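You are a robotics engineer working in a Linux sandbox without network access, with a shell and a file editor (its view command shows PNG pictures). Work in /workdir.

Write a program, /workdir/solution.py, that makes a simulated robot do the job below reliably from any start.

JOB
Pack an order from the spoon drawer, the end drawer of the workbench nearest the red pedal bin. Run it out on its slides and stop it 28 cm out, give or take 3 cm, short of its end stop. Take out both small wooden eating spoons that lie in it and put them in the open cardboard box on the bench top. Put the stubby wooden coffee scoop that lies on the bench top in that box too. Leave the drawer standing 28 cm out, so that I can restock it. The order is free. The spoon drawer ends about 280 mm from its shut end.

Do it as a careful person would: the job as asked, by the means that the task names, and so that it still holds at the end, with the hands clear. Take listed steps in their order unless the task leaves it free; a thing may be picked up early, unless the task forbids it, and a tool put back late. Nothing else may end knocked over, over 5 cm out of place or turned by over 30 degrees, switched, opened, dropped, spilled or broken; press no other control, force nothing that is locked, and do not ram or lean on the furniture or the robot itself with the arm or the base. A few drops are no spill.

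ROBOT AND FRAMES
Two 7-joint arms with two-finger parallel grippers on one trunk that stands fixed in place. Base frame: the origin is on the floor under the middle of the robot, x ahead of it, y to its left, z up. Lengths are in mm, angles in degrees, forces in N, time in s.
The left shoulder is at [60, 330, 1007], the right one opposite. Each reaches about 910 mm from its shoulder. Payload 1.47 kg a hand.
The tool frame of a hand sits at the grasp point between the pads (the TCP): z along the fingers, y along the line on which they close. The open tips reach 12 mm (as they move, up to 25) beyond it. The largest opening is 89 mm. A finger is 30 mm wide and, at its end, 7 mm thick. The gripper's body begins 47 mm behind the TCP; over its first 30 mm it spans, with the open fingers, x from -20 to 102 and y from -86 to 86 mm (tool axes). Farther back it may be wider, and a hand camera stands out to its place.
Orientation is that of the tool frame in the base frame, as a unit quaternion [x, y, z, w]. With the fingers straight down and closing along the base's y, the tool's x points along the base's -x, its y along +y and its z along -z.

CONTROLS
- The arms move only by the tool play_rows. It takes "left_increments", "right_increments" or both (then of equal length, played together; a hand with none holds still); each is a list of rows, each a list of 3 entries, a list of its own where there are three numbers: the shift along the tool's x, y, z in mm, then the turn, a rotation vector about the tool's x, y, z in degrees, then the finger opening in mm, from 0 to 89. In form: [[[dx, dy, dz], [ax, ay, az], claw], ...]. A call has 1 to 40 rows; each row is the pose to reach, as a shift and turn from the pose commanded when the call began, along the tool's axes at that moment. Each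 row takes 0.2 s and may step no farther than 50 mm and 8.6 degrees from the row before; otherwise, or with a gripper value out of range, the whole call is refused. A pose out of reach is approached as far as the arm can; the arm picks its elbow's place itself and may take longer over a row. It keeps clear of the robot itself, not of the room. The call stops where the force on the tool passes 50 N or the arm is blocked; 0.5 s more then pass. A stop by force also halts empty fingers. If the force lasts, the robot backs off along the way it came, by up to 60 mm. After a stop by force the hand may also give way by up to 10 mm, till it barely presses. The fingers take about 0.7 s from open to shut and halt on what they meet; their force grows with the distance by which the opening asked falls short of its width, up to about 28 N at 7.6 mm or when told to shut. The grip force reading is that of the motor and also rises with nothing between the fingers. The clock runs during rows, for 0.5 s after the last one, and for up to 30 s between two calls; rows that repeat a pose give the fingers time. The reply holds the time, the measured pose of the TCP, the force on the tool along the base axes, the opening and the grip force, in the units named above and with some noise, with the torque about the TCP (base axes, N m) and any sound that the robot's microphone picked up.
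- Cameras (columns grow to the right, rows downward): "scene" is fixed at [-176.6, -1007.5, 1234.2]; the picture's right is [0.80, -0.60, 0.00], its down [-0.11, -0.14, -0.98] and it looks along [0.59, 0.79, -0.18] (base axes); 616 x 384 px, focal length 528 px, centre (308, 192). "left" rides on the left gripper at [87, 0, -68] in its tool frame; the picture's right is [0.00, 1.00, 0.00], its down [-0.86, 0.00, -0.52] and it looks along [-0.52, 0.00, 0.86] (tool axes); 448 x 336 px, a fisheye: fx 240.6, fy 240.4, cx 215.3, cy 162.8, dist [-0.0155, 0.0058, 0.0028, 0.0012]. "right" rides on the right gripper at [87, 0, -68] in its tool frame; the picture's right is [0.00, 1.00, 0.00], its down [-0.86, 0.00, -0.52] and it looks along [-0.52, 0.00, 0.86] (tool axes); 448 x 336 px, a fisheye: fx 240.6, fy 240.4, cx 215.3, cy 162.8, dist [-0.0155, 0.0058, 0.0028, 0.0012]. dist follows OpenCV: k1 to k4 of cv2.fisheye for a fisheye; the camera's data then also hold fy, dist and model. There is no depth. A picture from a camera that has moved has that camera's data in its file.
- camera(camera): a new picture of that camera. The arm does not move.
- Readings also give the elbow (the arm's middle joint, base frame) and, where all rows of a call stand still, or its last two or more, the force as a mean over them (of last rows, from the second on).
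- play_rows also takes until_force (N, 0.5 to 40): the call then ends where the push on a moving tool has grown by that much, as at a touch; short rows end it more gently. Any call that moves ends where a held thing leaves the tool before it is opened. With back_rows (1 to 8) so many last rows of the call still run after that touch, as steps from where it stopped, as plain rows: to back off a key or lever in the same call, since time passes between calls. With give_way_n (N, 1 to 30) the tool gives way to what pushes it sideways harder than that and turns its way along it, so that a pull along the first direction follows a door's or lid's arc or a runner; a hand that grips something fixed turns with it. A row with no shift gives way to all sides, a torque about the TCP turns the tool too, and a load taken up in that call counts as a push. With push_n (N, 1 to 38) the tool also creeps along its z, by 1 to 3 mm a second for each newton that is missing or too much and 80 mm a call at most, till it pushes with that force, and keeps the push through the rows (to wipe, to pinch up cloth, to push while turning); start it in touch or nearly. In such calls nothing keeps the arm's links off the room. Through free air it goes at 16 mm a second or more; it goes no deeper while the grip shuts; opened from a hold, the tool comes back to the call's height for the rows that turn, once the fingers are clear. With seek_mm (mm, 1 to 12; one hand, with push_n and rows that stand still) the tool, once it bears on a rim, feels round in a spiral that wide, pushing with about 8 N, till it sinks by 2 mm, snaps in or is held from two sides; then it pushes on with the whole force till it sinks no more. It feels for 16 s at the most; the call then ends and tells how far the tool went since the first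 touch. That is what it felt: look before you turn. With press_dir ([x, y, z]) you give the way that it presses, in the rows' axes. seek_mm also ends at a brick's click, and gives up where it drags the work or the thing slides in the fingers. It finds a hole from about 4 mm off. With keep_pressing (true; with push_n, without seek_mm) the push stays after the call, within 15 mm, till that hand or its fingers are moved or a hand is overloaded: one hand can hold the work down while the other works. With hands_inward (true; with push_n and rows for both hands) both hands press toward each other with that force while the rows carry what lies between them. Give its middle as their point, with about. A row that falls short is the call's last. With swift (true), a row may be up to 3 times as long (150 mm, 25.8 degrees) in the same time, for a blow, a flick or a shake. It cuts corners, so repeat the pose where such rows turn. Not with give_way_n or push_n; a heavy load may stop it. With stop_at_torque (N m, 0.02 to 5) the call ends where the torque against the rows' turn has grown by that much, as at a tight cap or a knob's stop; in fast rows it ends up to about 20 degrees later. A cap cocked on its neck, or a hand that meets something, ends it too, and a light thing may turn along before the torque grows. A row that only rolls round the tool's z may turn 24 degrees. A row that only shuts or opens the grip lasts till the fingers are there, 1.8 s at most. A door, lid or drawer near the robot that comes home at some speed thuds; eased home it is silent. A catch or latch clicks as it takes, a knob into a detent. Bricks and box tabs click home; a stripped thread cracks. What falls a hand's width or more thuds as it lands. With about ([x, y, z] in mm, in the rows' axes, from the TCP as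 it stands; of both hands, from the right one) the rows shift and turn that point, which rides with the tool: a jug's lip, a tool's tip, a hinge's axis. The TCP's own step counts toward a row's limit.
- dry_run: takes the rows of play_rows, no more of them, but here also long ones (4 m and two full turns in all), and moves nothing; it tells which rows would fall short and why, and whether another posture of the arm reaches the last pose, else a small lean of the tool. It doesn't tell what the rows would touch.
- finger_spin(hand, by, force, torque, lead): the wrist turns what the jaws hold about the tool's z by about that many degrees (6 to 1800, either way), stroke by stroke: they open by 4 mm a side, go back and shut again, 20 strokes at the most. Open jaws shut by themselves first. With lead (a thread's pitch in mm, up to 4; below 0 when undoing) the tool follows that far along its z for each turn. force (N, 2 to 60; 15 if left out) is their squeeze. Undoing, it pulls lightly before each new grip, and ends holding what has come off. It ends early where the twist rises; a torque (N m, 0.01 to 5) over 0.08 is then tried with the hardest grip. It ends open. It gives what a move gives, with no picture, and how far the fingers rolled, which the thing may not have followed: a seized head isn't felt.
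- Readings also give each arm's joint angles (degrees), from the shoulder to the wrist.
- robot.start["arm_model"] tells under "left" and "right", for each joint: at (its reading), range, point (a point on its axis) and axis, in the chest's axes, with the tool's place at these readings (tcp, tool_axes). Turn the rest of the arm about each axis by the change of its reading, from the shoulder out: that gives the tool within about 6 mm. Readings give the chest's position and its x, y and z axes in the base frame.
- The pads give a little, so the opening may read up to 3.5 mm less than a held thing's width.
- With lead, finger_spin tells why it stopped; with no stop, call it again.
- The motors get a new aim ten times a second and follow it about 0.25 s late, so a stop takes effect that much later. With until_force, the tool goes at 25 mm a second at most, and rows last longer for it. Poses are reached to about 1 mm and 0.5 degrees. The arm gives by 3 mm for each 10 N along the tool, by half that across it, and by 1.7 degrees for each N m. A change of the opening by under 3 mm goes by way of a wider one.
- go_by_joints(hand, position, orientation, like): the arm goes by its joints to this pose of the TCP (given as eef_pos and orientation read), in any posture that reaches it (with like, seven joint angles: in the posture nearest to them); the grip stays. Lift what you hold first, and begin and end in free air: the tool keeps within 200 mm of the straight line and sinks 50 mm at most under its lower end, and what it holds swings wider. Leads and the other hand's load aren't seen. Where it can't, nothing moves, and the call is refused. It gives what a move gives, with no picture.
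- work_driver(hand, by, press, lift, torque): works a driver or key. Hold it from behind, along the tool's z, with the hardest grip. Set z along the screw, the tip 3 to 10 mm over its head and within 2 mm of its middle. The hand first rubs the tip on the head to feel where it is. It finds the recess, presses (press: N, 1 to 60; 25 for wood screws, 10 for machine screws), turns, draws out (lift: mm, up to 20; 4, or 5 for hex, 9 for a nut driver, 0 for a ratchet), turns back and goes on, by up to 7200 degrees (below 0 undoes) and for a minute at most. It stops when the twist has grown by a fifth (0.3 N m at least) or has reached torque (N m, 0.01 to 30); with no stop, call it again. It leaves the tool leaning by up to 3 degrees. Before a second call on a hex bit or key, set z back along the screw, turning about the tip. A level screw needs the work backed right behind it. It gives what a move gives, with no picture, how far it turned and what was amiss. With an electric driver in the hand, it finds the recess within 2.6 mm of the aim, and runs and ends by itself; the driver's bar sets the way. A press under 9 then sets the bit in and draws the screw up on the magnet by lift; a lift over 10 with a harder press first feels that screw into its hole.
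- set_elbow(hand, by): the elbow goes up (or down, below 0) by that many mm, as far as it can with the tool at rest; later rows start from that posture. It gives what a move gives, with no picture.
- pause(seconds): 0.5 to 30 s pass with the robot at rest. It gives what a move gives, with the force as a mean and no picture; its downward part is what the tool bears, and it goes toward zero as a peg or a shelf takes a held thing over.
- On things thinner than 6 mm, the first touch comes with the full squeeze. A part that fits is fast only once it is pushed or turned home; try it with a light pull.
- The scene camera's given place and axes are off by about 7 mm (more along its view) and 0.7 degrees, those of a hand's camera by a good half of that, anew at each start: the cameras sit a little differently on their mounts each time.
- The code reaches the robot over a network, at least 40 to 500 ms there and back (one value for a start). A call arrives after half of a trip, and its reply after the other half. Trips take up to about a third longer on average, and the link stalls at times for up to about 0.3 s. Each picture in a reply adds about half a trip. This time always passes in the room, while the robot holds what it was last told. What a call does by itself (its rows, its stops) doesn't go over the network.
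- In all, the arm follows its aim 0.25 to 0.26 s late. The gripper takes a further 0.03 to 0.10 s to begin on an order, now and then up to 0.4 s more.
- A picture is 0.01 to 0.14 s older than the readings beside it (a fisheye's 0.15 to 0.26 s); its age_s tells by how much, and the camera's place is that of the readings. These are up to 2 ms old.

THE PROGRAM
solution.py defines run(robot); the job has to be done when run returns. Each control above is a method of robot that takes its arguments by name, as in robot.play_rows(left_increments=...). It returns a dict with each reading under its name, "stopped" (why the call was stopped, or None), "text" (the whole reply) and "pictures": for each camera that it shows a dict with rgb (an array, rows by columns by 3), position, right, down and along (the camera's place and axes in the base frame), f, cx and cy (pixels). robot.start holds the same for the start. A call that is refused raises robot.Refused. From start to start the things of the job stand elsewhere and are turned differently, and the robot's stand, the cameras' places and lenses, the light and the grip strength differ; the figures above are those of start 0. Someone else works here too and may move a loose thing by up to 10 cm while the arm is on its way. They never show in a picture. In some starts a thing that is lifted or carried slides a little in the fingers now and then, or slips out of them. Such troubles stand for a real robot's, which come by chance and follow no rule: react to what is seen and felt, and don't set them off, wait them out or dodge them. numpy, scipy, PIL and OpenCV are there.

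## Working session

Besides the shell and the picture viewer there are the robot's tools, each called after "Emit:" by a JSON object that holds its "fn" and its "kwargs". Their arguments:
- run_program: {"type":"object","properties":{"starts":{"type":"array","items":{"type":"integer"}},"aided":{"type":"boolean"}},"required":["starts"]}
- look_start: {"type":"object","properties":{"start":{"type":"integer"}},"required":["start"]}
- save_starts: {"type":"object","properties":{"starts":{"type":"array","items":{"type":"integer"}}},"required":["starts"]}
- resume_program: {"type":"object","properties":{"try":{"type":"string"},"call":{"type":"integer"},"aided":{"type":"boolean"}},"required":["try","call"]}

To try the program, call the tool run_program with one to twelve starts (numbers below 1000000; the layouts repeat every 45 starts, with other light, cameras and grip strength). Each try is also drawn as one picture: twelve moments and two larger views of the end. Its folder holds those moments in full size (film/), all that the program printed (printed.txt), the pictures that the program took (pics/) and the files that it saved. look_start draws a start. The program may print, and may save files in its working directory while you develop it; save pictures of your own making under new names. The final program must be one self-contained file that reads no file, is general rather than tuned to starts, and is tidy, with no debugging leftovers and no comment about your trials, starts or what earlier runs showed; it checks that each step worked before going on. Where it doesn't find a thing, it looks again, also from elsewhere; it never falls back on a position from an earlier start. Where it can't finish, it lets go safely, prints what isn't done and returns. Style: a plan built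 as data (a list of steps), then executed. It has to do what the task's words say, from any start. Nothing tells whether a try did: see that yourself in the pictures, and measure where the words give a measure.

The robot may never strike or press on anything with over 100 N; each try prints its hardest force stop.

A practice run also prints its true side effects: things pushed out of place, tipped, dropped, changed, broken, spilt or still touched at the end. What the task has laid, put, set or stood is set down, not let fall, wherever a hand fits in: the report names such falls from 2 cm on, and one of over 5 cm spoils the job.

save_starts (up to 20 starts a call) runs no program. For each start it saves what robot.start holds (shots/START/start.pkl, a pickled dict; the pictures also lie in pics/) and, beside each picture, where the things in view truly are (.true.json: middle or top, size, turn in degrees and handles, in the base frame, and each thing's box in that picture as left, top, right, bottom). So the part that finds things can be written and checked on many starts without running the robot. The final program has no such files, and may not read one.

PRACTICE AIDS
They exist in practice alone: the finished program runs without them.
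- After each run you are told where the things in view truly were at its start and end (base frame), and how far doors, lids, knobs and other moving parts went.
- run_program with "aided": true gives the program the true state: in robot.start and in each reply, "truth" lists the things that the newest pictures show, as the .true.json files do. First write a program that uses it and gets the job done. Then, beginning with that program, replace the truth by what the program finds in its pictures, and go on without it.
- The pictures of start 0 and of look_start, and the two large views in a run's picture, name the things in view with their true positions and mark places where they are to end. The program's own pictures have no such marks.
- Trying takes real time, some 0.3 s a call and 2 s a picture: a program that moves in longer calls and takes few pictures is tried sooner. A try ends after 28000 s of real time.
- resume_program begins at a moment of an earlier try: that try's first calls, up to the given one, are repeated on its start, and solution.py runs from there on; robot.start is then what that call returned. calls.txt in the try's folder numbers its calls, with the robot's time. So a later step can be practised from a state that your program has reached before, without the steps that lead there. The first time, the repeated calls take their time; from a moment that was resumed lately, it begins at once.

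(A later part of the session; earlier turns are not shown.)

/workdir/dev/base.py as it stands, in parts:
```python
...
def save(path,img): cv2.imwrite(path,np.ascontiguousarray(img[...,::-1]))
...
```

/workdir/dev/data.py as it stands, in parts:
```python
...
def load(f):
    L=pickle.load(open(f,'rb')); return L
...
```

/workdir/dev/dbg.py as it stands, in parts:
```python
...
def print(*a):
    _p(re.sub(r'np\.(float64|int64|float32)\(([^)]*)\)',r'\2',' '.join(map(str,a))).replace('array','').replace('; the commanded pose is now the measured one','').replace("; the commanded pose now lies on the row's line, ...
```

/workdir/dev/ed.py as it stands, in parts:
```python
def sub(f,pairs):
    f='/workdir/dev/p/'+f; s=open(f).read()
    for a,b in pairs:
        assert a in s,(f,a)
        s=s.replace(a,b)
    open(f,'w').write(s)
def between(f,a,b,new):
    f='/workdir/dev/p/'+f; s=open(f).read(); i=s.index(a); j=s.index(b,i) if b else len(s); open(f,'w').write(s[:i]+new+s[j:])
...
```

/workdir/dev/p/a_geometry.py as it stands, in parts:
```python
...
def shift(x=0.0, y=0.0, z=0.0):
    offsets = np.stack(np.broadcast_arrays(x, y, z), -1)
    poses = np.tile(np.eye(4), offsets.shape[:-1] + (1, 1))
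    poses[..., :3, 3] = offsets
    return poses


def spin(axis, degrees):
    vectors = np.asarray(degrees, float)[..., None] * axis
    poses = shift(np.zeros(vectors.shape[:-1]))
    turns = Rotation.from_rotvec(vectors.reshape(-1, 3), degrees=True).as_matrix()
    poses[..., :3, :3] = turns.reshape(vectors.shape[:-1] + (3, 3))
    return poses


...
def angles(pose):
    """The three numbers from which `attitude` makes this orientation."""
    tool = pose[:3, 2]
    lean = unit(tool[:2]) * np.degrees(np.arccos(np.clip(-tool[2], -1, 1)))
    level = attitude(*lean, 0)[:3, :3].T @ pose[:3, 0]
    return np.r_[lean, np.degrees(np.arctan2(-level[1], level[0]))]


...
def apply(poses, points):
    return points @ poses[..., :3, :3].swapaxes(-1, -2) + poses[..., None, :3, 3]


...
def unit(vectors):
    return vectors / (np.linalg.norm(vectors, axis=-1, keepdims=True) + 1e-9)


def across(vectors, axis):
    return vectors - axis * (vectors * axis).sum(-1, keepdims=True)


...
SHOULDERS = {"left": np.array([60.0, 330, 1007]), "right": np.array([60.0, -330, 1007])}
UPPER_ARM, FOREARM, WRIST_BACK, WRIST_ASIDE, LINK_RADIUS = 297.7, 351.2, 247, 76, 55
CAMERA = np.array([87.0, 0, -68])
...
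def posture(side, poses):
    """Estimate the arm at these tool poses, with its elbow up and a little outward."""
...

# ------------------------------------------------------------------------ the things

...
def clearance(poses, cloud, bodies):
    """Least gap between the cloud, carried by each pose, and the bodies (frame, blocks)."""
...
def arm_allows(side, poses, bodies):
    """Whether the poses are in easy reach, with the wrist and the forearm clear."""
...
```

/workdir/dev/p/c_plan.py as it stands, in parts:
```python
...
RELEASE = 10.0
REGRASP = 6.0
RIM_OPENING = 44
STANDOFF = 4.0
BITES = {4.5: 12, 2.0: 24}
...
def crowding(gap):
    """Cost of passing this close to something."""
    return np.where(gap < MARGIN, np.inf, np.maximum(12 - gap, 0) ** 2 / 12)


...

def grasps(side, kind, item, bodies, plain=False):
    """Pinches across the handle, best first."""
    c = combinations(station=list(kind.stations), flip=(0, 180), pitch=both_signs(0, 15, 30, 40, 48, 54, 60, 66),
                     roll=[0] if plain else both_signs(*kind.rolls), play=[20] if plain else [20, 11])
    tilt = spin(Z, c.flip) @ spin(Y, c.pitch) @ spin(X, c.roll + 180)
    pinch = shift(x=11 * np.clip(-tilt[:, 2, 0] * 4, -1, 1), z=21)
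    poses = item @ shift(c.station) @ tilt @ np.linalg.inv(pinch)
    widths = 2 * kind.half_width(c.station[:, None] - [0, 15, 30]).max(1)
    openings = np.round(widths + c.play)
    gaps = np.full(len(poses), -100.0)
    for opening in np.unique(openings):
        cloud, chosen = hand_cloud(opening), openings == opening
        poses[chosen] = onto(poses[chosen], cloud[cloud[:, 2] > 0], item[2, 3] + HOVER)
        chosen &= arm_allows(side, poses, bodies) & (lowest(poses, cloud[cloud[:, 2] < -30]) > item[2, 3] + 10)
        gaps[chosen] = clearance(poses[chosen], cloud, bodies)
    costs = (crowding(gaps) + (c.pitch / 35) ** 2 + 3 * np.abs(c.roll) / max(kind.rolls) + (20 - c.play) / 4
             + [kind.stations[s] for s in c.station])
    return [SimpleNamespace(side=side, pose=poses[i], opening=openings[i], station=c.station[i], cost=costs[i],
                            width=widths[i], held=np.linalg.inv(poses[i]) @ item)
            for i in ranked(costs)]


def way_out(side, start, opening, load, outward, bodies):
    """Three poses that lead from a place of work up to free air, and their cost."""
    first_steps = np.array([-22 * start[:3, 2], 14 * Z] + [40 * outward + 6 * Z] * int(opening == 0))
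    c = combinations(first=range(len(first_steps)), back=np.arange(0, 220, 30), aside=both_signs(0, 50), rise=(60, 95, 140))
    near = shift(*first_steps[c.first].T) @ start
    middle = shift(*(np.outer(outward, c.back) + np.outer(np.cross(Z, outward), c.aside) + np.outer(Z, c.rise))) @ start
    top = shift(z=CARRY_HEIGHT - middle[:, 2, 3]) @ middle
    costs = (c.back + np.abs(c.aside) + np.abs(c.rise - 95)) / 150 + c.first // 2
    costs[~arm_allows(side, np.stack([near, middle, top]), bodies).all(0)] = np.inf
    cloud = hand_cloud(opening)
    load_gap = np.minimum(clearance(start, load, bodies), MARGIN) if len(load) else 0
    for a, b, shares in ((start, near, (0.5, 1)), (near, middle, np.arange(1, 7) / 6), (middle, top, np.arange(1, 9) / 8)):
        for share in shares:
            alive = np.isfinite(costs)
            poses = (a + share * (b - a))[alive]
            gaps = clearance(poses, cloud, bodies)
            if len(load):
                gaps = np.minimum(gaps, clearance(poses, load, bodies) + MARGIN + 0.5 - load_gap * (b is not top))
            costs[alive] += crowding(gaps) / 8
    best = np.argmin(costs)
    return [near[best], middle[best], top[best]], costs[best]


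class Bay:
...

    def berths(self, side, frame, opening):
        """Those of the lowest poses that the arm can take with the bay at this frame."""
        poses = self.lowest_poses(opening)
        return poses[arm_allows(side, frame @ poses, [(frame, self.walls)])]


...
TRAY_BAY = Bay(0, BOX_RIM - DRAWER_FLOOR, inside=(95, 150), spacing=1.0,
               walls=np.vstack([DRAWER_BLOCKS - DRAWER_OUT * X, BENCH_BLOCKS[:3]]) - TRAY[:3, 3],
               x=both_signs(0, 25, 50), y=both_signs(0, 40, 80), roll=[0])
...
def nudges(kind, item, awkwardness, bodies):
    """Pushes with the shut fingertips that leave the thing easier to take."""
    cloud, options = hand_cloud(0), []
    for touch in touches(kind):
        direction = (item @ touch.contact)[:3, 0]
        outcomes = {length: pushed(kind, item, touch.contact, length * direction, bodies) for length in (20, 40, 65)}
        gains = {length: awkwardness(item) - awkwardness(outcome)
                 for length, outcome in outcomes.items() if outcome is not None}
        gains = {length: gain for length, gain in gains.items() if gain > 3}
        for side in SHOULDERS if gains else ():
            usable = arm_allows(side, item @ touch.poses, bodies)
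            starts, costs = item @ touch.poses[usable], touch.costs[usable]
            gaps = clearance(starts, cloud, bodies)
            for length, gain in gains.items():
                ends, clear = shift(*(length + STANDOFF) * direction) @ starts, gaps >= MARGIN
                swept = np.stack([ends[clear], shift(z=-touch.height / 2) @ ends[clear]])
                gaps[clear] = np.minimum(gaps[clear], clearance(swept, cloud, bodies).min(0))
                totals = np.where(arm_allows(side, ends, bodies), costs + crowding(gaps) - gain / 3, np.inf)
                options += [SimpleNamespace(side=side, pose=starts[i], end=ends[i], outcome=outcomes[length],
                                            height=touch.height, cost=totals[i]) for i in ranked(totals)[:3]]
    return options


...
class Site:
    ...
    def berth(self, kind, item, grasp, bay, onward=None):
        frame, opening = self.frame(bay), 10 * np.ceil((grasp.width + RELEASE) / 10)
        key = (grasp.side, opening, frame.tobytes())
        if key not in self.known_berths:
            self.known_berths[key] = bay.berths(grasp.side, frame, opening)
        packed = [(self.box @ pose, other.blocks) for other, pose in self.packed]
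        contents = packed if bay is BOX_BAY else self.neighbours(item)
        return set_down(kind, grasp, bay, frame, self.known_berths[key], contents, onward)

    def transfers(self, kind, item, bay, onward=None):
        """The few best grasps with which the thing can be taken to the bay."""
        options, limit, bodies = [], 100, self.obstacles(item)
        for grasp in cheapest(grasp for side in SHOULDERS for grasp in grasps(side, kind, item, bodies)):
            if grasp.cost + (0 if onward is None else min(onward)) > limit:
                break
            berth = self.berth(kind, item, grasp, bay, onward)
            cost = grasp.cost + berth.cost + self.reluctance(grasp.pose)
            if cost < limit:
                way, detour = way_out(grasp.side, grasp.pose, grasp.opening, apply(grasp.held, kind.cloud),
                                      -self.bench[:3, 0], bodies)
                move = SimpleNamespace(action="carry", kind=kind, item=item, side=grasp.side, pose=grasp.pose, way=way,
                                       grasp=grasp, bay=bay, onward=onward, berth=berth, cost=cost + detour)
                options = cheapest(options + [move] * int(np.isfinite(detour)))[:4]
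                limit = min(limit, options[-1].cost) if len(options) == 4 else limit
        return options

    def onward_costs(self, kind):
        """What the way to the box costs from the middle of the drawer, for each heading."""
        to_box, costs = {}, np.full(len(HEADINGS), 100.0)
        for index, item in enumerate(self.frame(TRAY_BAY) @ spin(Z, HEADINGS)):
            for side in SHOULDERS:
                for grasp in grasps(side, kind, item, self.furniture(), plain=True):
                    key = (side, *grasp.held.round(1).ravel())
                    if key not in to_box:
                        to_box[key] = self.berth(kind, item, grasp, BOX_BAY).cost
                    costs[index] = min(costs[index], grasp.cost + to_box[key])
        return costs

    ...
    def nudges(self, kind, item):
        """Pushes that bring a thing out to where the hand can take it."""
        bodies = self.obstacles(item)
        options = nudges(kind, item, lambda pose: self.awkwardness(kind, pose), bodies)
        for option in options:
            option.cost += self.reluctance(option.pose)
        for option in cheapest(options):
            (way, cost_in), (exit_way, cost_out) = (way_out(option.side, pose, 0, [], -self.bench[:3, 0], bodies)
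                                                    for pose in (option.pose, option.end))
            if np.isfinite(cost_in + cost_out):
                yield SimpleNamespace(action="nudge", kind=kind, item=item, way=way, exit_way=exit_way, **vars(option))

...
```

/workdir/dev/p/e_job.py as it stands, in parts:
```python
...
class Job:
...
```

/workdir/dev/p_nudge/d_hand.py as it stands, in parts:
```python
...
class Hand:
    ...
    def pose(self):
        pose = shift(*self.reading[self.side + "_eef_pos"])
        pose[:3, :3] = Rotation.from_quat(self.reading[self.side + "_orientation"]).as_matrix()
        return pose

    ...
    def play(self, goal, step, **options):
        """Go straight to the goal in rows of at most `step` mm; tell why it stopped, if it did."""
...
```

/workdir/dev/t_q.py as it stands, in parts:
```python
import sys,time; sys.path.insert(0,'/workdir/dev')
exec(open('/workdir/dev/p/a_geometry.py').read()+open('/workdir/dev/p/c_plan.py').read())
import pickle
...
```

View /workdir/runs/032_start124/film.png

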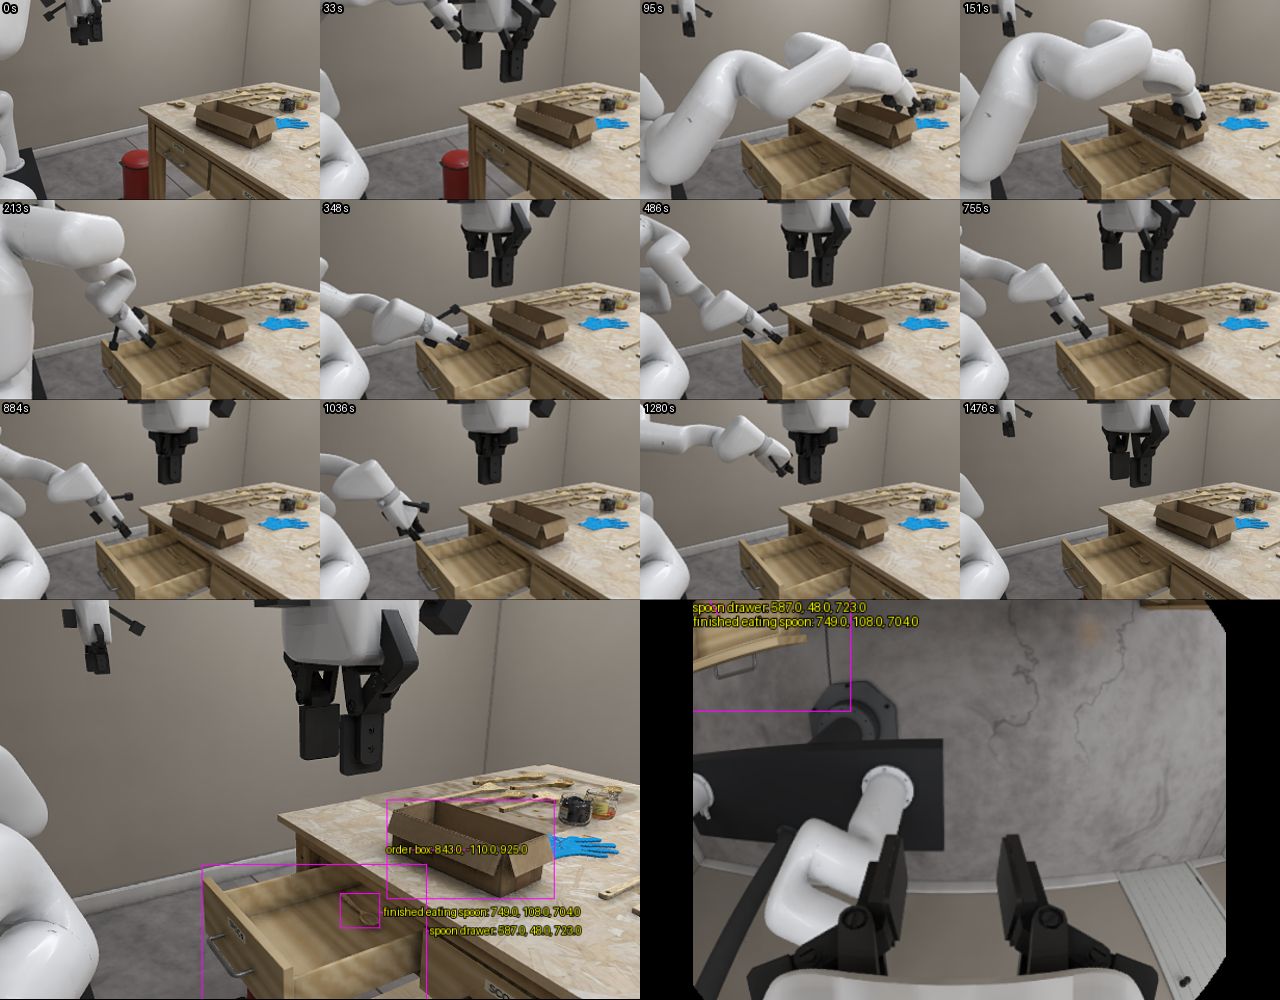

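```bash
cd /workdir; python3 -c "
from PIL import Image
a=Image.open('runs/032_start124/film/05_348s.png');print(a.size)
b=Image.open('runs/032_start124/film/06_486s.png')
c=Image.open('runs/032_start124/film/04_213s.png')
W=Image.new('RGB',(1400,1000))
for i,im in enumerate([a,b,c]):
    w,h=im.size
    W.paste(im.crop((0,int(h*.25),int(w*.6),int(h*.95))).resize((700,500),Image.LANCZOS),((i%2)*700,(i//2)*500))
W.save('pics/t.png')"; awk '$2>330 && $2<380' runs/032_start124/calls.txt | head -30; ls runs/032_start124/pics | head -5
```

```text
(640, 400)
141 332.2 s play_rows
142 332.5 s camera
143 333.6 s dry_run
144 335.8 s play_rows
145 336.2 s camera
146 340.9 s dry_run
147 341.2 s dry_run
148 344.4 s play_rows
149 347.8 s play_rows
150 350.4 s play_rows
151 350.7 s camera
152 359.9 s play_rows
153 368.8 s play_rows
154 373.1 s play_rows
155 374.9 s play_rows
156 377.6 s go_by_joints
157 378.4 s dry_run
000_left.json
000_left.png
000_right.json
000_right.png
000_scene.json
```

View /workdir/pics/t.png

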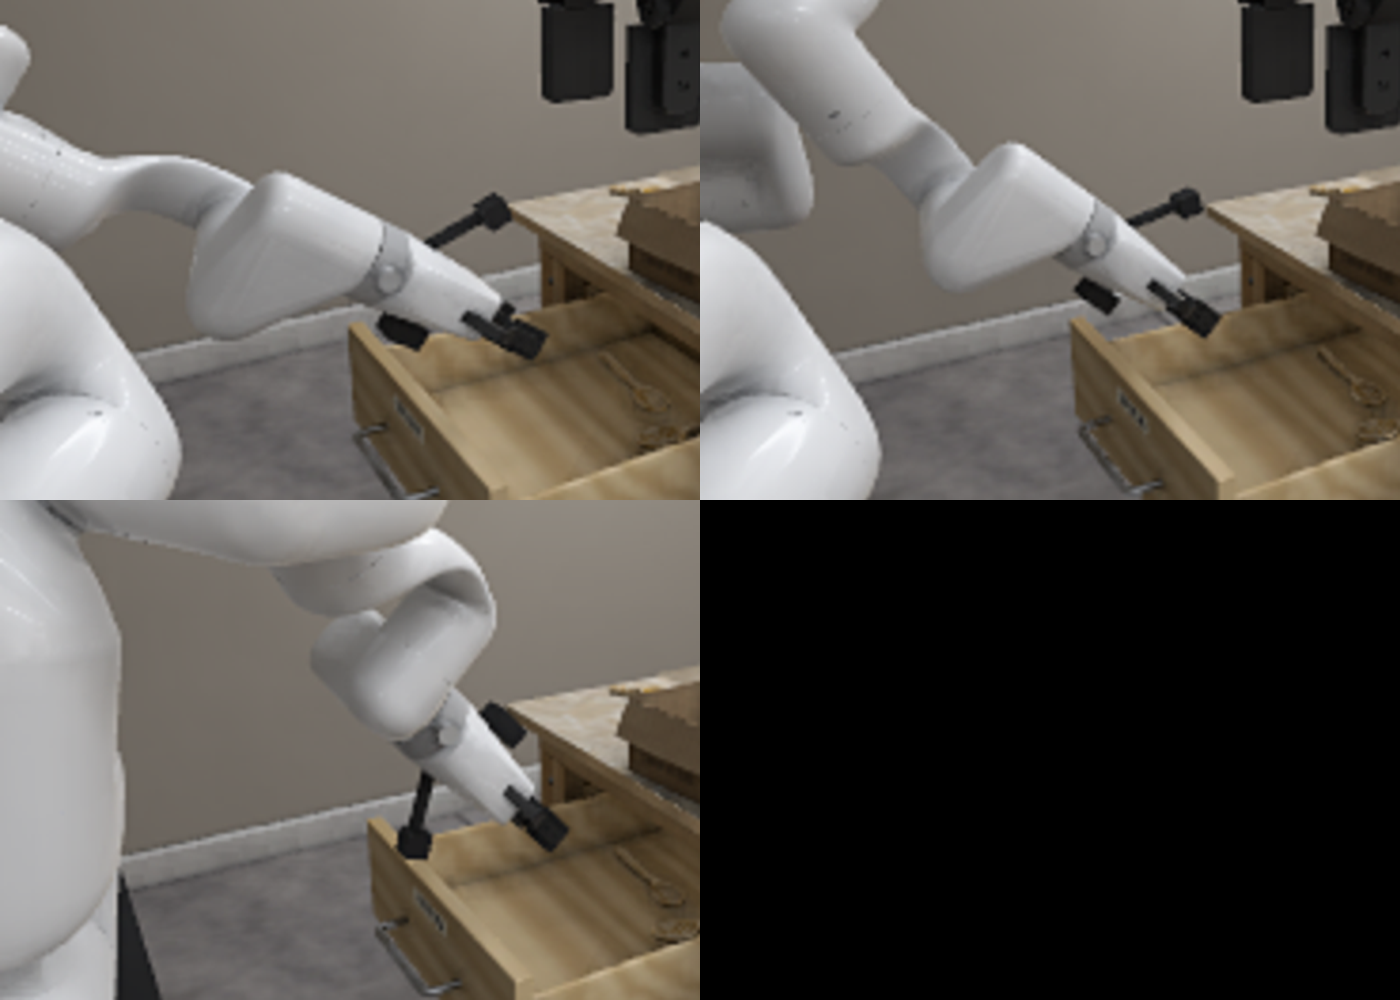

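```bash
cd /workdir; cat dev/dbg.py dev/mk.sh; ls dev; python3 -c "
import pickle,numpy as np
s=pickle.load(open('shots/0/start.pkl','rb'))
import pprint;pprint.pprint(s['arm_model'],width=200)"
```

```text
import builtins,re,time
_p=builtins.print
def print(*a):
    _p(re.sub(r'np\.(float64|int64|float32)\(([^)]*)\)',r'\2',' '.join(map(str,a))).replace('array','').replace('; the commanded pose is now the measured one','').replace("; the commanded pose now lies on the row's line, as far along as the tool got",'').replace('the force on the tool changed by as much as was asked','TOUCH').replace('  ',' ').replace('  ',' '),flush=True)
cd /workdir; python3 - "$@" <<'PY'
import sys
parts=[open('dev/p/%s.py'%n).read().strip('\n') for n in ('a_geometry','b_vision','c_plan','d_hand','e_job')]
s='\n\n\n'.join(parts)+'\n'
if 'final' in sys.argv: s=''.join(l for l in s.splitlines(True) if '# DEBUG' not in l)
for a in sys.argv[1:]:
    if a.endswith('.py'): s+='\n\n'+open(a).read()
open('solution.py','w').write(s); compile(s,'s','exec'); print(len(s.splitlines()),'lines')
PY
base.py
cal.pkl
cam.py
data.py
dbg.py
e1.py
e10.py
e11.py
e12.py
e13.py
e2.py
e3.py
e4.py
e5.py
e6.py
e7.py
e8.py
e9.py
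ed.py
fk.py
hand.py
match.py
mk.sh
mv.py
mv2.py
p
p_nudge
show.py
t.py
t_b.py
t_cal.py
t_h.py
t_m.py
t_p.py
t_q.py
t_r.py
t_s.py
t_u.py
t_v.py
t_w.py
t_x.py
t_y.py
truth.pkl
{'left': {'at': [50.39, -25.17, -15.9, 92.72, -7.19, 111.45, -146.71],
          'axis': [[0.0, 0.0, -1.0], [0.7704, 0.6375, 0.0], [0.2711, -0.3277, -0.905], [0.5829, 0.8041, -0.1165], [-0.7779, 0.511, -0.3657], [0.549, 0.8358, 0.0], [0.0, 0.0, 1.0]],
          'point': [[60.0, 330.0, 0.0], [60.0, 330.0, 0.0], [-19.4, 426.0, 265.2], [20.8, 400.0, 286.7], [269.0, 248.5, 483.5], [269.0, 248.5, 483.5], [332.6, 206.8, 386.5]],
          'range': [[-175.0, 175.0], [-116.0, 118.0], [-175.0, 175.0], [-3.0, 181.0], [-175.0, 175.0], [-95.0, 178.0], [-175.0, 175.0]],
          'slides': [False, False, False, False, False, False, False],
          'tcp': [332.6, 206.8, 236.7],
          'tool_axes': [[-1.0, 0.0002, 0.0], [0.0002, 1.0, 0.0], [0.0, 0.0, -1.0]]},
 'right': {'at': [47.06, -19.26, -4.38, 83.04, -1.61, 116.16, -137.78],
           'axis': [[0.0, 0.0, 1.0], [-0.732, 0.6813, 0.0], [-0.2247, -0.2414, 0.944], [-0.6808, 0.732, 0.0252], [0.6648, 0.6031, 0.4409], [-0.6719, 0.7406, 0.0], [0.0001, 0.0, -1.0]],
           'point': [[60.0, -330.0, 0.0], [60.0, -330.0, 0.0], [-5.8, -400.7, 276.6], [30.8, -367.3, 293.9], [234.6, -185.3, 514.4], [234.6, -185.3, 514.4], [290.9, -134.2, 417.4]],
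           'range': [[-175.0, 175.0], [-116.0, 118.0], [-175.0, 175.0], [-3.0, 181.0], [-175.0, 175.0], [-95.0, 178.0], [-175.0, 175.0]],
           'slides': [False, False, False, False, False, False, False],
           'tcp': [290.9, -134.2, 267.6],
           'tool_axes': [[-1.0, 0.0002, -0.0001], [0.0002, 1.0, 0.0], [0.0001, 0.0, -1.0]]}}
```

```bash
cd /workdir; cat > dev/log.py <<'EOF'
def fk_points(start, side, joints):
    m = start["arm_model"][side]
    T = np.eye(4); pts = []
    for p, a, q0, q in zip(m["point"], m["axis"], m["at"], joints):
        p = np.array(p)
        pts.append(apply(T, p[None])[0])
        T = T @ shift(*p) @ spin(unit(np.array(a)), q - q0) @ shift(*-p)
    pts.append(apply(T, np.array([m["tcp"]]))[0])
    return np.array(pts) + np.array(start["chest position"])


class Logged:
    def __init__(self, robot):
        self._r, self.start, self.Refused, self.n = robot, robot.start, robot.Refused, 0
        self.f = open("joints.txt", "w")
    def __getattr__(self, name):
        def call(**k):
            self.n += 1
            r = getattr(self._r, name)(**k)
            if name in ("play_rows", "go_by_joints"):
                side = k.get("hand") or ("left" if "left_increments" in k else "right")
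                import json
                self.f.write(json.dumps([self.n, name, side, r[side + "_eef_pos"], r[side + "_orientation"], r[side + "_joint angles"], r[side + "_elbow"], r[side + "_ft_force"], r[side+"_grip_width"], r["stopped"]]) + "\n"); self.f.flush()
            return r
        return call


_run = run
def run(robot):
    _run(Logged(robot))
EOF
cat > dev/e14.py <<'EOF'
def run(robot):
    job = Job(robot); h = job.left
    def tell(tag):
        q = h.reading["left_joint angles"]
        P = fk_points(robot.start, "left", q)
        est = posture("left", h.pose)
        print(tag, np.round(h.pose[:3, 3]), np.round(angles(h.pose)), q, "wrist", np.round(P[4]), "est", np.round(est.wrist), "elbow", h.reading["left_elbow"], "est", np.round(est.elbow), "roll", round(float(est.roll)), h.reading["stopped"])
    tell("start")
    robot.camera(camera="scene")
    h.opening = h.width
    p0 = h.pose
    h.play(shift(-40, 0, 60) @ p0, 20); tell("back")
    h.play(shift(-120, 0, 330) @ p0, 20); tell("top")
    top = h.pose
    q = h.reading["left_joint angles"]
    for sgn in (1, -1):
        like = list(q); like[4] = sgn * 140; like[5] = 30; like[6] = (q[6] + (like[4] - q[4]) * 1 + 180) % 360 - 180
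        try:
            h.reading = robot.go_by_joints(hand="left", position=top[:3, 3].tolist(), orientation=Rotation.from_matrix(top[:3, :3]).as_quat().tolist(), like=like)
        except robot.Refused as e:
            print("refused", e); continue
        tell("flip"); robot.camera(camera="scene")
        h.play(shift(-120, 0, 130) @ p0, 20); tell("mid")
        h.play(shift(-30, 0, 40) @ p0, 20, until_force=5); tell("low"); robot.camera(camera="scene")
        h.play(shift(-120, 0, 130) @ p0, 20); tell("mid")
        h.play(top, 20); tell("top")
EOF
sh dev/mk.sh dev/dbg.py dev/log.py dev/e14.py
```

```text
1551 lines
```

Emit:
{"fn": "resume_program", "kwargs": {"try": "032_start124", "call": 152}}

```text
start 124: the program ran to its end; ended at 412 s after 17 calls; force stops 0; side effects: order box was pushed out of place; picture: runs/033_start124/film.png
truly, at the start (base frame, mm): spoon drawer middle [866.0, 48.0, 723.0], slid to 0.0 (shut 0.0, open 330.0); order box middle [842.0, -113.0, 925.0], turned -83.0 degrees; finished coffee scoop middle [846.0, 276.0, 890.0], turned -72.0 degrees
truly, at the end (base frame, mm): spoon drawer middle [590.0, 48.0, 723.0], slid to 276.0 (shut 0.0, open 330.0); finished eating spoon middle [743.0, 107.0, 704.0], turned -98.0 degrees; order box middle [752.0, -61.0, 925.0], turned -86.0 degrees; finished eating spoon middle [752.0, -23.0, 704.0], turned 179.0 degrees; finished coffee scoop middle [846.0, 276.0, 890.0], turned -72.0 degrees
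truly, parts that move: spoon drawer slides from 0 (shut) to 330 (open) mm: 0 at the start, 0 to 304.3 on the way, 276 at the end; scoop drawer slides from 0 (shut) to 330 (open) mm: 0 at the start, 0 to 0 on the way, 0 at the end
5] wrist [403. 25. 849.] est [460. 48. 932.] elbow [142.9, 53.6, 1082.8] est [ 281. 217. 1172.] roll 121 stopped in row 11 (left hand): the arm was blocked (hand on something outside)
back [602. -21. 821.] [55. -1. 0.] [-88.4, -58.9, 127.3, 117.4, 34.5, -11.4, 33.1] wrist [364. 24. 909.] est [420. 51. 989.] elbow [94.7, 62.4, 1131.2] est [ 245. 236. 1221.] roll 117 None
top [ 521. -22. 1091.] [55. -1. 0.] [-47.1, -48.4, 79.0, 122.9, 27.0, 22.8, 27.3] wrist [ 280. 16. 1176.] est [ 312. 56. 1221.] elbow [-50.3, 139.8, 1206.5] est [ 126. 334. 1297.] roll 81 None
flip [ 521. -21. 1090.] [55. -1. 0.] [-47.1, -48.4, 79.0, 122.9, 27.0, 22.8, 27.3] wrist [ 280. 16. 1176.] est [ 312. 56. 1221.] elbow [-50.3, 139.8, 1206.5] est [ 126. 334. 1297.] roll 81 None
mid [521. -20. 891.] [55. -1. 0.] [-63.6, -52.6, 110.6, 132.1, 34.4, -3.8, 35.5] wrist [284. 26. 980.] est [ 336. 53. 1055.] elbow [-4.5, 91.2, 1171.2] est [ 181. 268. 1272.] roll 113 None
low [612. -21. 802.] [56. -1. 0.] [-91.1, -61.8, 128.7, 115.3, 30.7, -13.0, 38.0] wrist [374. 28. 892.] est [430. 49. 971.] elbow [107.8, 58.1, 1115.1] est [ 256. 229. 1207.] roll 119 None
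mid [521. -21. 891.] [56. -1. 0.] [-63.3, -52.9, 110.5, 132.3, 34.2, -4.1, 36.2] wrist [283. 26. 979.] est [ 335. 52. 1055.] elbow [-6.8, 91.5, 1170.0] est [ 181. 267. 1272.] roll 114 None
top [ 521. -22. 1090.] [55. -1. 0.] [-47.2, -48.8, 79.1, 122.7, 27.7, 23.1, 27.0] wrist [ 279. 14. 1176.] est [ 312. 56. 1221.] elbow [-49.8, 138.2, 1210.3] est [ 126. 334. 1297.] roll 81 None
flip [ 521. -21. 1090.] [55. -1. 0.] [-75.5, -51.6, 83.4, 84.9, -143.9, -45.3, -159.9] wrist [ 360. -43. 1291.] est [ 312. 57. 1222.] elbow [52.5, 96.7, 1193.6] est [ 126. 335. 1297.] roll 81 None
mid [522. -21. 892.] [55. -1. 1.] [-72.5, -59.3, 99.3, 106.0, -135.8, -19.8, -158.0] wrist [ 359. -45. 1090.] est [ 336. 52. 1056.] elbow [30.5, 69.7, 1149.7] est [ 181. 268. 1272.] roll 114 None
low [610. -21. 801.] [56. -0. 0.] [-93.6, -67.5, 113.7, 91.1, -130.5, -12.7, -160.6] wrist [447. -44. 999.] est [428. 47. 970.] elbow [122.1, 52.2, 1099.6] est [ 256. 227. 1207.] roll 119 None
mid [523. -18. 891.] [56. -1. -0.] [-72.5, -58.6, 99.7, 106.8, -136.1, -18.7, -158.5] wrist [ 359. -41. 1089.] est [ 337. 56. 1055.] elbow [30.5, 74.9, 1151.6] est [ 182. 270. 1272.] roll 114 None
top [ 521. -23. 1091.] [55. -0. 0.] [-75.7, -50.4, 85.7, 83.6, -147.9, -44.9, -156.5] wrist [ 358. -52. 1289.] est [ 312. 53. 1223.] elbow [55.6, 101.2, 1197.0] est [ 127. 332. 1297.] roll 81 None
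```

```bash
cd /workdir; cp -r dev/p dev/p_032; cat dev/t_r.py; cat dev/ed.py; grep -n "posture\|arm_allows\|elbow" dev/p/*.py
```

```text
import sys
src=open('/workdir/dev/t_q.py').read().split("if __name__")[0]; exec(src)
ids=range(int(sys.argv[1]),45,2) if sys.argv[1].isdigit() else eval(sys.argv[1])
for i in ids:
    bench,drawer,box,spoons,scoop=world(i); S=Site(); S.bench=bench; S.box=box; S.out=280; t0=time.time(); txt='%d '%i
    for kind,items in ((SPOON,spoons),(SCOOP,[scoop])):
        for k in range(12):
            if not items: break
            S.in_drawer=[(kind,p) for p in items if p[2,3]<800]
            g=S.handy_place(kind,[(SCOOP,scoop)]*(kind is SPOON))
            if distance(g,S.box)>1: txt+=' BOX%.0f/%d'%(distance(g,S.box),len(S.rim_grips(g))); S.box=box=g
            m=next(S.moves(kind,items),None)
            if m is None:
                if S.out<300 and kind is SPOON: S.out=304; items=[shift(-24)@p for p in items]; txt+=' PULL'; continue
                txt+=' STUCK'+str([loc(bench,p) for p in items]); break
            items=[p for p in items if p is not m.item]
            if m.action=='nudge': items.append(m.outcome); txt+=' nudge-%s%.0f/%d'%(m.side[0],np.hypot(*angles(m.pose)[:2]),m.height)
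            elif m.bay is TRAY_BAY: items.append(m.berth.lying); S.regrasps+=1; txt+=' stage-%s s%.0f'%(m.side[0],m.grasp.station)
            else: S.regrasps=0; S.packed.append((kind,np.linalg.inv(box)@m.berth.lying)); txt+=' %s s%.0f c%.0f f%.0f |'%(m.side[0],m.grasp.station,m.cost,m.berth.fall)
        else: txt+=' LOOP'
    print(txt,'t%.0f'%(time.time()-t0),flush=True)
def sub(f,pairs):
    f='/workdir/dev/p/'+f; s=open(f).read()
    for a,b in pairs:
        assert a in s,(f,a)
        s=s.replace(a,b)
    open(f,'w').write(s)
def between(f,a,b,new):
    f='/workdir/dev/p/'+f; s=open(f).read(); i=s.index(a); j=s.index(b,i) if b else len(s); open(f,'w').write(s[:i]+new+s[j:])
A,B,C,D,E='a_geometry.py b_vision.py c_plan.py d_hand.py e_job.py'.split()
dev/p/a_geometry.py:133:def posture(side, poses):
dev/p/a_geometry.py:134:    """Estimate the arm at these tool poses, with its elbow up and a little outward."""
dev/p/a_geometry.py:140:    elbow = foot * unit(flange) + np.sqrt(np.maximum(UPPER_ARM ** 2 - foot ** 2, 0)) * outward
dev/p/a_geometry.py:141:    aside = unit(across(elbow - flange, tool))
dev/p/a_geometry.py:144:                           wrist=shoulder + flange + WRIST_ASIDE * aside, elbow=shoulder + elbow)
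dev/p/a_geometry.py:227:def arm_allows(side, poses, bodies):
dev/p/a_geometry.py:229:    arm = posture(side, poses)
dev/p/a_geometry.py:230:    links = np.stack([arm.wrist + share * (arm.elbow - arm.wrist) for share in (0, 0.2, 0.4)])
dev/p/c_plan.py:42:        chosen &= arm_allows(side, poses, bodies) & (lowest(poses, cloud[cloud[:, 2] < -30]) > item[2, 3] + 10)
dev/p/c_plan.py:59:    costs[~arm_allows(side, np.stack([near, middle, top]), bodies).all(0)] = np.inf
dev/p/c_plan.py:98:        return poses[arm_allows(side, frame @ poses, [(frame, self.walls)])]
dev/p/c_plan.py:138:    costs = np.where(arm_allows(grasp.side, entries, []), costs[chosen] + overlap * bay.spacing, np.inf)
dev/p/c_plan.py:205:            usable = arm_allows(side, item @ touch.poses, bodies)
dev/p/c_plan.py:212:                totals = np.where(arm_allows(side, ends, bodies), costs + crowding(gaps) - gain / 3, np.inf)
dev/p/c_plan.py:340:            costs = (c.pitch / 30) ** 2 + np.abs(c.along) / 15 + 40 / np.maximum(posture(side, stops).spare.min(0), 1)
dev/p/c_plan.py:341:            costs[~arm_allows(side, stops, self.furniture()).all(0)] = np.inf
dev/p/d_hand.py:51:        rolls = [np.abs(np.unwrap(posture(self.side, poses).roll, period=360)).max() for poses in paths]
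dev/p/e_job.py:88:                if arm_allows(hand.side, stop, []):
```

```bash
cd /workdir; cat > /tmp/e.py <<'EOF'
exec(open('/workdir/dev/ed.py').read())
sub(A,[('UPPER_ARM, FOREARM, WRIST_BACK, WRIST_ASIDE, LINK_RADIUS = 297.7, 351.2, 247, 76, 55','ARM_LENGTH, WRIST_BACK, WRIST_ASIDE, WRIST_RADIUS = 649, 247, 76, 65')])
between(A,'def posture(','# ------------------------------------------------------------------------ the things','''@dataclass(frozen=True)
class Arm:
    """An arm and the way it holds its wrist.

    The wrist stands off the tool's axis toward the shoulder, so it swings down as the
    hand leans forward. Flipped, it stands on top, and the hand can lean farther.
    """
    side: str
    flipped: bool = False

    def posture(self, poses):
        shoulder, tool = SHOULDERS[self.side], poses[..., :3, 2]
        flange = poses[..., :3, 3] - WRIST_BACK * tool
        level = unit(across(shoulder - flange, Z)) * (-1 if self.flipped else 1)
        aside = level - (tool - Z) * (level * tool).sum(-1, keepdims=True) / (1 - tool[..., 2:])
        roll = np.arctan2(-(aside * poses[..., :3, 1]).sum(-1), -(aside * poses[..., :3, 0]).sum(-1))
        wrist = flange + WRIST_ASIDE * aside
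        return SimpleNamespace(wrist=wrist, roll=np.degrees(roll), spare=ARM_LENGTH - np.linalg.norm(wrist - shoulder, axis=-1))

    def allows(self, poses, bodies):
        """Whether the poses are in easy reach, with the wrist clear."""
        arm = self.posture(poses)
        room = clearance(shift(*np.moveaxis(arm.wrist, -1, 0)), [[0, 0, 0]], bodies)
        leaning = (poses[..., 0, 2] > 0.6) | (not self.flipped)
        return (arm.spare > 6) & (np.abs(arm.roll) < 142 + 10 * self.flipped) & (room > WRIST_RADIUS) & leaning


ARMS = [Arm(side) for side in SHOULDERS]
FLIPPED_ARMS = [Arm(side, True) for side in SHOULDERS]


''')
between(A,'\n\ndef arm_allows(',None,'')
import re
f='/workdir/dev/p/c_plan.py'; s=open(f).read()
s=s.replace('arm_allows(side, ','arm.allows(').replace('arm_allows(grasp.side, ','grasp.arm.allows(')
s=s.replace('def grasps(side,','def grasps(arm,').replace('side=side','arm=arm').replace('def way_out(side,','def way_out(arm,').replace('def berths(self, side,','def berths(self, arm,')
s=s.replace('for side in SHOULDERS if gains else ():','for arm in ARMS + FLIPPED_ARMS if gains else ():')
s=s.replace('costs + crowding(gaps) - gain / 3, np.inf)','costs + crowding(gaps) + FLIP * arm.flipped - gain / 3, np.inf)')
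s=s.replace('(grasp.side, opening','(grasp.arm, opening').replace('bay.berths(grasp.side','bay.berths(grasp.arm').replace('way_out(grasp.side','way_out(grasp.arm').replace('side=grasp.side','arm=grasp.arm')
s=s.replace('for side in SHOULDERS for grasp in grasps(side,','for arm in ARMS + FLIPPED_ARMS * (bay is TRAY_BAY) for grasp in grasps(arm,')
s=s.replace('for side in SHOULDERS:','for arm in ARMS:').replace('grasps(side,','grasps(arm,').replace('key = (side,','key = (arm,').replace('posture(side, stops)','arm.posture(stops)').replace('way_out(option.side','way_out(option.arm')
s=s.replace('+ [kind.stations[s] for s in c.station])','+ [kind.stations[s] for s in c.station] + FLIP * arm.flipped)')
s=s.replace('REGRASP = 6.0\n','REGRASP = 6.0\nFLIP = 3.0\n')
open(f,'w').write(s)
EOF
python3 /tmp/e.py; grep -n "side" dev/p/c_plan.py | grep -v "kind.side\|aside\|inside\|sideways"; sed -i 's/m\.side\[0\]/(m.arm.side[0]+"^"*m.arm.flipped)/g' dev/t_r.py; cat dev/t_q.py | head -20; (timeout 560 python3 dev/t_r.py 0 > /tmp/r0.txt 2>&1 &) ; timeout 560 python3 dev/t_r.py 1 > /tmp/r1.txt 2>&1; sleep 5; sort -n /tmp/r0.txt /tmp/r1.txt
```

```text
159:    """Where the shut fingertips can push on the side of a thing, in its frame.
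163:    flank, just behind its crest, and not on the ground beside it.
import sys,time; sys.path.insert(0,'/workdir/dev')
exec(open('/workdir/dev/p/a_geometry.py').read()+open('/workdir/dev/p/c_plan.py').read())
import pickle
T=pickle.load(open('/workdir/dev/truth.pkl','rb'))
def world(i,out=280):
    t=T[i]; bench=shift(t['hd'][0]+5,t['hd'][1],880); drawer=bench@shift(-out)
    P=lambda t,z: shift(t['centre'][0],t['centre'][1],z)@spin(Z,t['yaw'])
    box=P(t['box'],880)@shift(-2,2.75)
    return bench,drawer,box,[shift(t['now']-out)@P(s,698) for s in t['spoons']],P(t['scoop'],880)
def loc(bench,item):
    l=np.linalg.inv(bench)@item; return '(%.0f %.0f %.0f)'%(l[0,3],l[1,3],np.degrees(np.arctan2(l[1,0],l[0,0])))
if __name__=='__main__':
  t0=time.time(); print(len(BOX_BAY.choices),len(BOX_BAY.lowest_poses(30.)),time.time()-t0)
  for i in range(int(sys.argv[1]),45,int(sys.argv[2])):
    bench,drawer,box,spoons,scoop=world(i); B={}; txt='%d box %.0f %.0f %.0f |'%(i,box[0,3],box[1,3],np.degrees(np.arctan2(box[1,0],box[0,0]))%180); t0=time.time()
    for kind,item in [(SPOON,s) for s in spoons]+[(SCOOP,scoop)]:
        bodies=[(bench,BENCH_BLOCKS),(drawer,DRAWER_BLOCKS),(box,BOX_BLOCKS)] if kind is SPOON else [(box,BOX_BLOCKS)]
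        best=None; anyg=0
        for side in ('left','right'):
            for g in grasps(side,kind,item,bodies):
0  BOX55/12 l s-57 c3 f8 | l s-57 c8 f12 | l s-31 c8 f17 | t17
1  r s-57 c9 f19 | nudge-l24/0 stage-r s-25 r s-45 c3 f6 | r s-38 c3 f5 | t25
2  stage-r s56 r s-57 c2 f8 | nudge-l36/0 r s-57 c6 f7 | r s31 c10 f10 | t24
3  stage-l s-45 l s-45 c2 f6 | nudge-l^46/0 stage-r s-57 l s-45 c5 f6 | l s-38 c6 f9 | t23
4  r s-57 c4 f8 | stage-l s-45 r s-57 c4 f8 | stage-l s-38 r s-31 c3 f9 | t17
5  r s-57 c4 f6 | nudge-l12/9 r s-57 c5 f8 | r s-46 c6 f9 | t16
6  BOX35/25 stage-l s-25 r s-45 c5 f6 | stage-r s-25 r s-45 c3 f6 | stage-l s-38 r s-38 c3 f8 | t31
7  stage-r s56 r s-57 c2 f8 | stage-l s-57 r s-57 c5 f8 | r s31 c11 f13 | t17
8  BOX35/16 r s-57 c7 f12 | stage-l s-45 r s-45 c9 f14 | stage-l s-38 l s-38 c4 f10 | t24
9  l s-57 c3 f6 | r s-57 c6 f6 | l s-31 c4 f9 | t10
10  r s-57 c3 f6 | stage-l s-45 r s-57 c5 f16 | l s-31 c4 f9 | t20
11  r s-57 c5 f8 | stage-l s-7 r s-57 c5 f8 | stage-l s-38 r s-38 c1 f5 | t20
12  stage-r s-45 r s-45 c2 f6 | nudge-l36/0 stage-r s-45 r s-45 c4 f6 | r s31 c11 f11 | t35
13  l s-57 c9 f19 | stage-r s-45 r s-45 c3 f6 | nudge-l36/0 l s-38 c5 f5 | t25
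14  r s-57 c12 f16 | stage-r s-45 l s-57 c4 f8 | nudge-l36/0 l s-38 c3 f6 | t25
15  nudge-r36/0 stage-l s-45 r s-57 c3 f8 | nudge-r^53/0 stage-r s-7 r s-57 c5 f8 | stage-l s31 r s-38 c1 f5 | t35
16  l s-57 c4 f6 | nudge-r36/0 l s-57 c4 f8 | l s-31 c6 f5 | t18
17  r s-45 c3 f6 | stage-r s-45 r s-57 c5 f8 | r s-38 c4 f9 | t13
18  stage-l s-25 r s-57 c3 f8 | stage-l s-25 r s-57 c4 f8 | r s31 c10 f8 | t23
19  BOX35/17 stage-l s-57 r s-45 c7 f14 | nudge-l^64/0 stage-l s-45 r s-57 c11 f16 | nudge-l46/0 stage-l s31 r s-46 c4 f9 | t32
20  BOX35/18 stage-l s56 r s-57 c9 f16 | nudge-r^53/0 stage-l s56 r s-57 c11 f16 | nudge-l36/0 l s-46 c9 f17 | t24
21  BOX35/21 stage-l s-25 l s-57 c9 f16 | nudge-r^53/0 stage-r s56 l s-57 c11 f16 | l s31 c11 f15 | t24
22  stage-l s-45 r s-57 c3 f8 | stage-r s-70 r s-57 c5 f8 | l s-31 c7 f15 | t21
23  BOX35/14 nudge-l36/9 stage-l s-45 r s-57 c3 f8 | nudge-l36/0 nudge-l^64/9 nudge-l^53/0 r s-57 c9 f5 | stage-l s-38 r s-38 c2 f8 | t32
24  r s-57 c5 f5 | stage-r s56 r s-57 c4 f8 | stage-l s-38 r s-38 c3 f5 | t15
25  r s-57 c2 f8 | stage-l s-7 r s-45 c4 f6 | l s31 c11 f15 | t12
26  r s-57 c2 f8 | nudge-l36/9 stage-r s-45 r s-57 c4 f6 | r s-38 c9 f8 | t19
27  BOX35/25 stage-l s-45 l s-57 c10 f16 | nudge-r46/0 r s-57 c18 f20 | l s-38 c4 f12 | t25
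28  r s-45 c3 f6 | stage-r s-7 r s-45 c5 f6 | stage-l s-38 r s-38 c1 f8 | t17
29  stage-r s-45 r s-57 c3 f8 | stage-r s-45 r s-57 c4 f8 | l s-38 c7 f16 | t18
30  r s-45 c3 f6 | r s-45 c8 f16 | r s-38 c3 f4 | t11
31  nudge-l36/0 stage-l s-57 r s-57 c2 f8 | nudge-r36/0 r s-57 c5 f8 | stage-l s-38 r s-38 c1 f8 | t28
32  l s-57 c5 f5 | l s-57 c9 f11 | nudge-l36/0 r s-38 c3 f5 | t18
33  r s-57 c2 f8 | stage-r s-57 r s-57 c4 f8 | r s31 c10 f8 | t14
34  BOX100/9 nudge-r^64/9 nudge-l^53/0 stage-l s56 r s-45 c2 f6 | PULL stage-l s56 r s-45 c5 f6 | l s-38 c7 f11 | t31
35  nudge-r53/9 r s-57 c7 f12 | PULL nudge-l^64/9 r s-45 c15 f18 | l s-38 c10 f17 | t17
36  nudge-l36/0 stage-l s56 r s-57 c2 f8 | nudge-r46/0 stage-r s56 l s-57 c4 f8 | l s-38 c3 f8 | t32
37  r s-45 c4 f7 | stage-l s56 r s-57 c5 f16 | nudge-l36/0 l s-38 c4 f7 | t16
38  stage-l s-45 l s-57 c2 f8 | nudge-l36/0 stage-l s-45 l s-57 c5 f8 | l s-38 c4 f6 | t28
39  r s-57 c2 f8 | nudge-l^53/9 r s-57 c6 f7 | l s-31 c7 f5 | t23
41  r s-45 c3 f6 | r s-45 c5 f6 | r s-38 c3 f13 | t12
43  stage-l s56 r s-45 c2 f6 | nudge-l36/9 r s-45 c4 f6 | r s-46 c4 f4 | t17
```

```bash
cd /workdir; sort -n /tmp/r0.txt | tail -3; for r in runs/02[2-9]* runs/030*; do echo == $r; grep -i "touch\|drag\|nudge" $r/printed.txt | cut -c1-170 | head -8; done 2>/dev/null | head -90; grep -n "def drags" -A28 runs/027_start48/solution.py | head -60
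```

```text
40  r s-57 c3 f8 | stage-l s-45 r s-57 c4 f8 | stage-l s-38 r s-38 c2 f5 | t14
42  BOX35/30 l s-45 c7 f14 | nudge-l36/0 l s-57 c8 f12 | stage-l s-46 r s-38 c1 f8 | t12
44  BOX55/12 r s-57 c2 f8 | nudge-r^64/9 r s-57 c11 f11 | r s-38 c5 f5 | t8
== runs/022_start10
== runs/023_start10
== runs/024_start10
== runs/025_start1
 spoon [([ -7., -118., -182.])] ('left', 'nudge', -18, ([22., -2., 85.]), False)
 nudged None 62
 scoop [([163., 125., 0.])] ('left', 'nudge', -29, ([19., 11., 30.]), False)
 scoop [([162., 125., 0.])] ('left', 'nudge', -29, ([19., 11., 60.]), False)
 nudged None 63
 scoop [([140., 185., 0.])] ('left', 'nudge', -1, ([21., 6., 16.]), False)
 scoop [([142., 186., 0.])] ('left', 'nudge', -1, ([21., 6., 47.]), False)
 nudged None 23
== runs/025_start2
 spoon [([ 15., -48., -182.]), ([ 38., 119., -182.])] ('left', 'nudge', -6, ([ 35., -9., -135.]), False)
 nudged None 64
 cannot follow right nudge
 spoon [([ -31., -94., -182.]), ([ 39., 119., -182.])] ('right', 'nudge', -1, ([35., -6., 80.]), False)
 nudged None 63
 spoon [([ 38., 119., -182.]), ([-107., 12., -182.])] ('left', 'nudge', -24, ([ 45., 10., -108.]), False)
 nudged None 64
 spoon [([ 26., 55., -182.]), ([-109., 11., -182.])] ('left', 'nudge', -20, ([ 44., -13., -107.]), False)
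== runs/025_start3
 spoon [([ 74., -90., -182.])] ('left', 'nudge', -1, ([ 44., -13., -106.]), False)
 nudged None 44
== runs/025_start5
 spoon [([-179., -49., -182.])] ('left', 'nudge', -9, ([-30., -20., 93.]), False)
 nudged None 44
 scoop [([133., 172., 0.])] ('left', 'nudge', -3, ([ -0., -0., -22.]), False)
 scoop [([134., 170., 0.])] ('left', 'nudge', -2, ([ 0., -0., 8.]), False)
 nudged None 23
 scoop [([131., 151., 0.])] ('left', 'nudge', -6, ([-0., -0., -2.]), False)
 nudged None 23
 scoop [([138., 172., 0.])] ('left', 'nudge', -3, ([ 0., -0., 38.]), False)
== runs/026_start3
== runs/027_start46
 spoon [([ -9., -117., -182.])] ('left', 'nudge', -18, ([ 20., -14., 70.]), False)
 nudged None 50
pack the coffee scoop, attempt 1: the scoop did not come down (stopped in row 22 (right hand): TOUCH)
== runs/027_start47
 spoon [([ 40., 119., -182.])] ('left', 'nudge', 1, ([39., 36., 28.]), False)
 spoon [([ 31., 119., -182.])] ('left', 'nudge', -30, ([ 45., 10., -107.]), False)
 nudged None 70
== runs/027_start48
 spoon [([ 73., -91., -182.])] ('left', 'nudge', -8, ([ 51., -15., -61.]), False)
pack the coffee scoop, attempt 2: the scoop did not come down (stopped in row 21 (left hand): TOUCH)
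 scoop [([210., 116., 0.])] ('left', 'nudge', -28, ([ 34., -31., 18.]), False)
 nudged None 69
pack the coffee scoop, attempt 6: the scoop did not come down (stopped in row 20 (left hand): TOUCH)
== runs/027_start50
 spoon [([-180., -48., -182.])] ('left', 'nudge', -14, ([-16., -32., -12.]), False)
 nudged None 69
== runs/028_start48
== runs/029_start48
== runs/030_start47
0 touch True 7.8 [0.4, -0.2, 1.1]
the left hand did not arrive (stopped in row 7 (left hand): TOUCH)
the left hand did not arrive (stopped in row 5 (left hand): TOUCH)
the left hand did not arrive (stopped in row 4 (left hand): TOUCH)
```

```bash
cd /workdir; cat dev/e12.py dev/e13.py | head -90
```

```text
def run(robot):
    h=Hand(robot,'left'); print(h.pose[:3,3], angles(h.pose), h.width)
    h.look()
    for o in (28,22,18,14,10,5,0):
        h.grip(o); print(o,h.width,h.reading['left_grip_force'],h.reading['left_ft_force'],h.pose[:3,3]); h.look()
def run(robot):
    job=Job(robot); S=job.site; h=job.left; job.worker=h; h.mount_error=np.zeros(6)
    S.bench=shift(620,-52,880); S.out=279
    def spoons():
        v=job.drawer_view(*DRAWER_VIEWS[1]); r=robot.camera(camera='left')
        out=[shift(*t['centre'][:2],698)@spin(Z,t['yaw']) for t in r['truth'] if 'eating' in t['name']]
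        print([(np.round((np.linalg.inv(S.bench)@p)[:2,3]),round(np.degrees(np.arctan2(p[1,0],p[0,0])))) for p in out]); return sorted(out,key=lambda p:p[0,3])
    cloud=hand_cloud(0)
    for k,(lean,yaw,force,mode,d) in enumerate([(45,0,3,'pos',(-60,0)),(45,180,3,'push',(0,40)),(20,0,2,'push',(-30,-30)),(45,90,3,'push',(-30,30))]):
        item=spoons()[0]
        pts=[(item@shift(s))[:3,3] for s in (-65,56)]; p=pts[k%2] if k else min(pts,key=lambda p:p[0])
        T=attitude(lean,0,yaw); c=apply(T,cloud); low=c[c[:,2]<c[:,2].min()+1.5].mean(0)
        pose=shift(*(p-low+Z*16))@T
        h.opening=0
        top=shift(-120,0,CARRY_HEIGHT-pose[2,3])@pose; mid=shift(-120,0,80)@pose
        try:
            job.travel(h,top); h.way_back=[top]; h.lower(mid); h.way_back=[mid,top]; h.creep(shift(-20,0,10)@pose); h.creep(pose)
            t=h.feel(16,force=force); print(k,'touch',t,round(h.pose[2,3]-pose[2,3]+16,1),h.reading['left_ft_force'])
            goal=shift(*d)@h.pose
            o={} if mode=='pos' else dict(push_n=force,press_dir=(h.pose[:3,:3].T@-Z).tolist())
            s=h.play(goal,6,**o); print('  ',s,h.reading['left_ft_force'],(h.pose-goal)[:3,3].round(1))
            h.move(shift(z=15)@h.pose)
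        except Mishap as m: print(m)
        h.withdraw()
    spoons()
```

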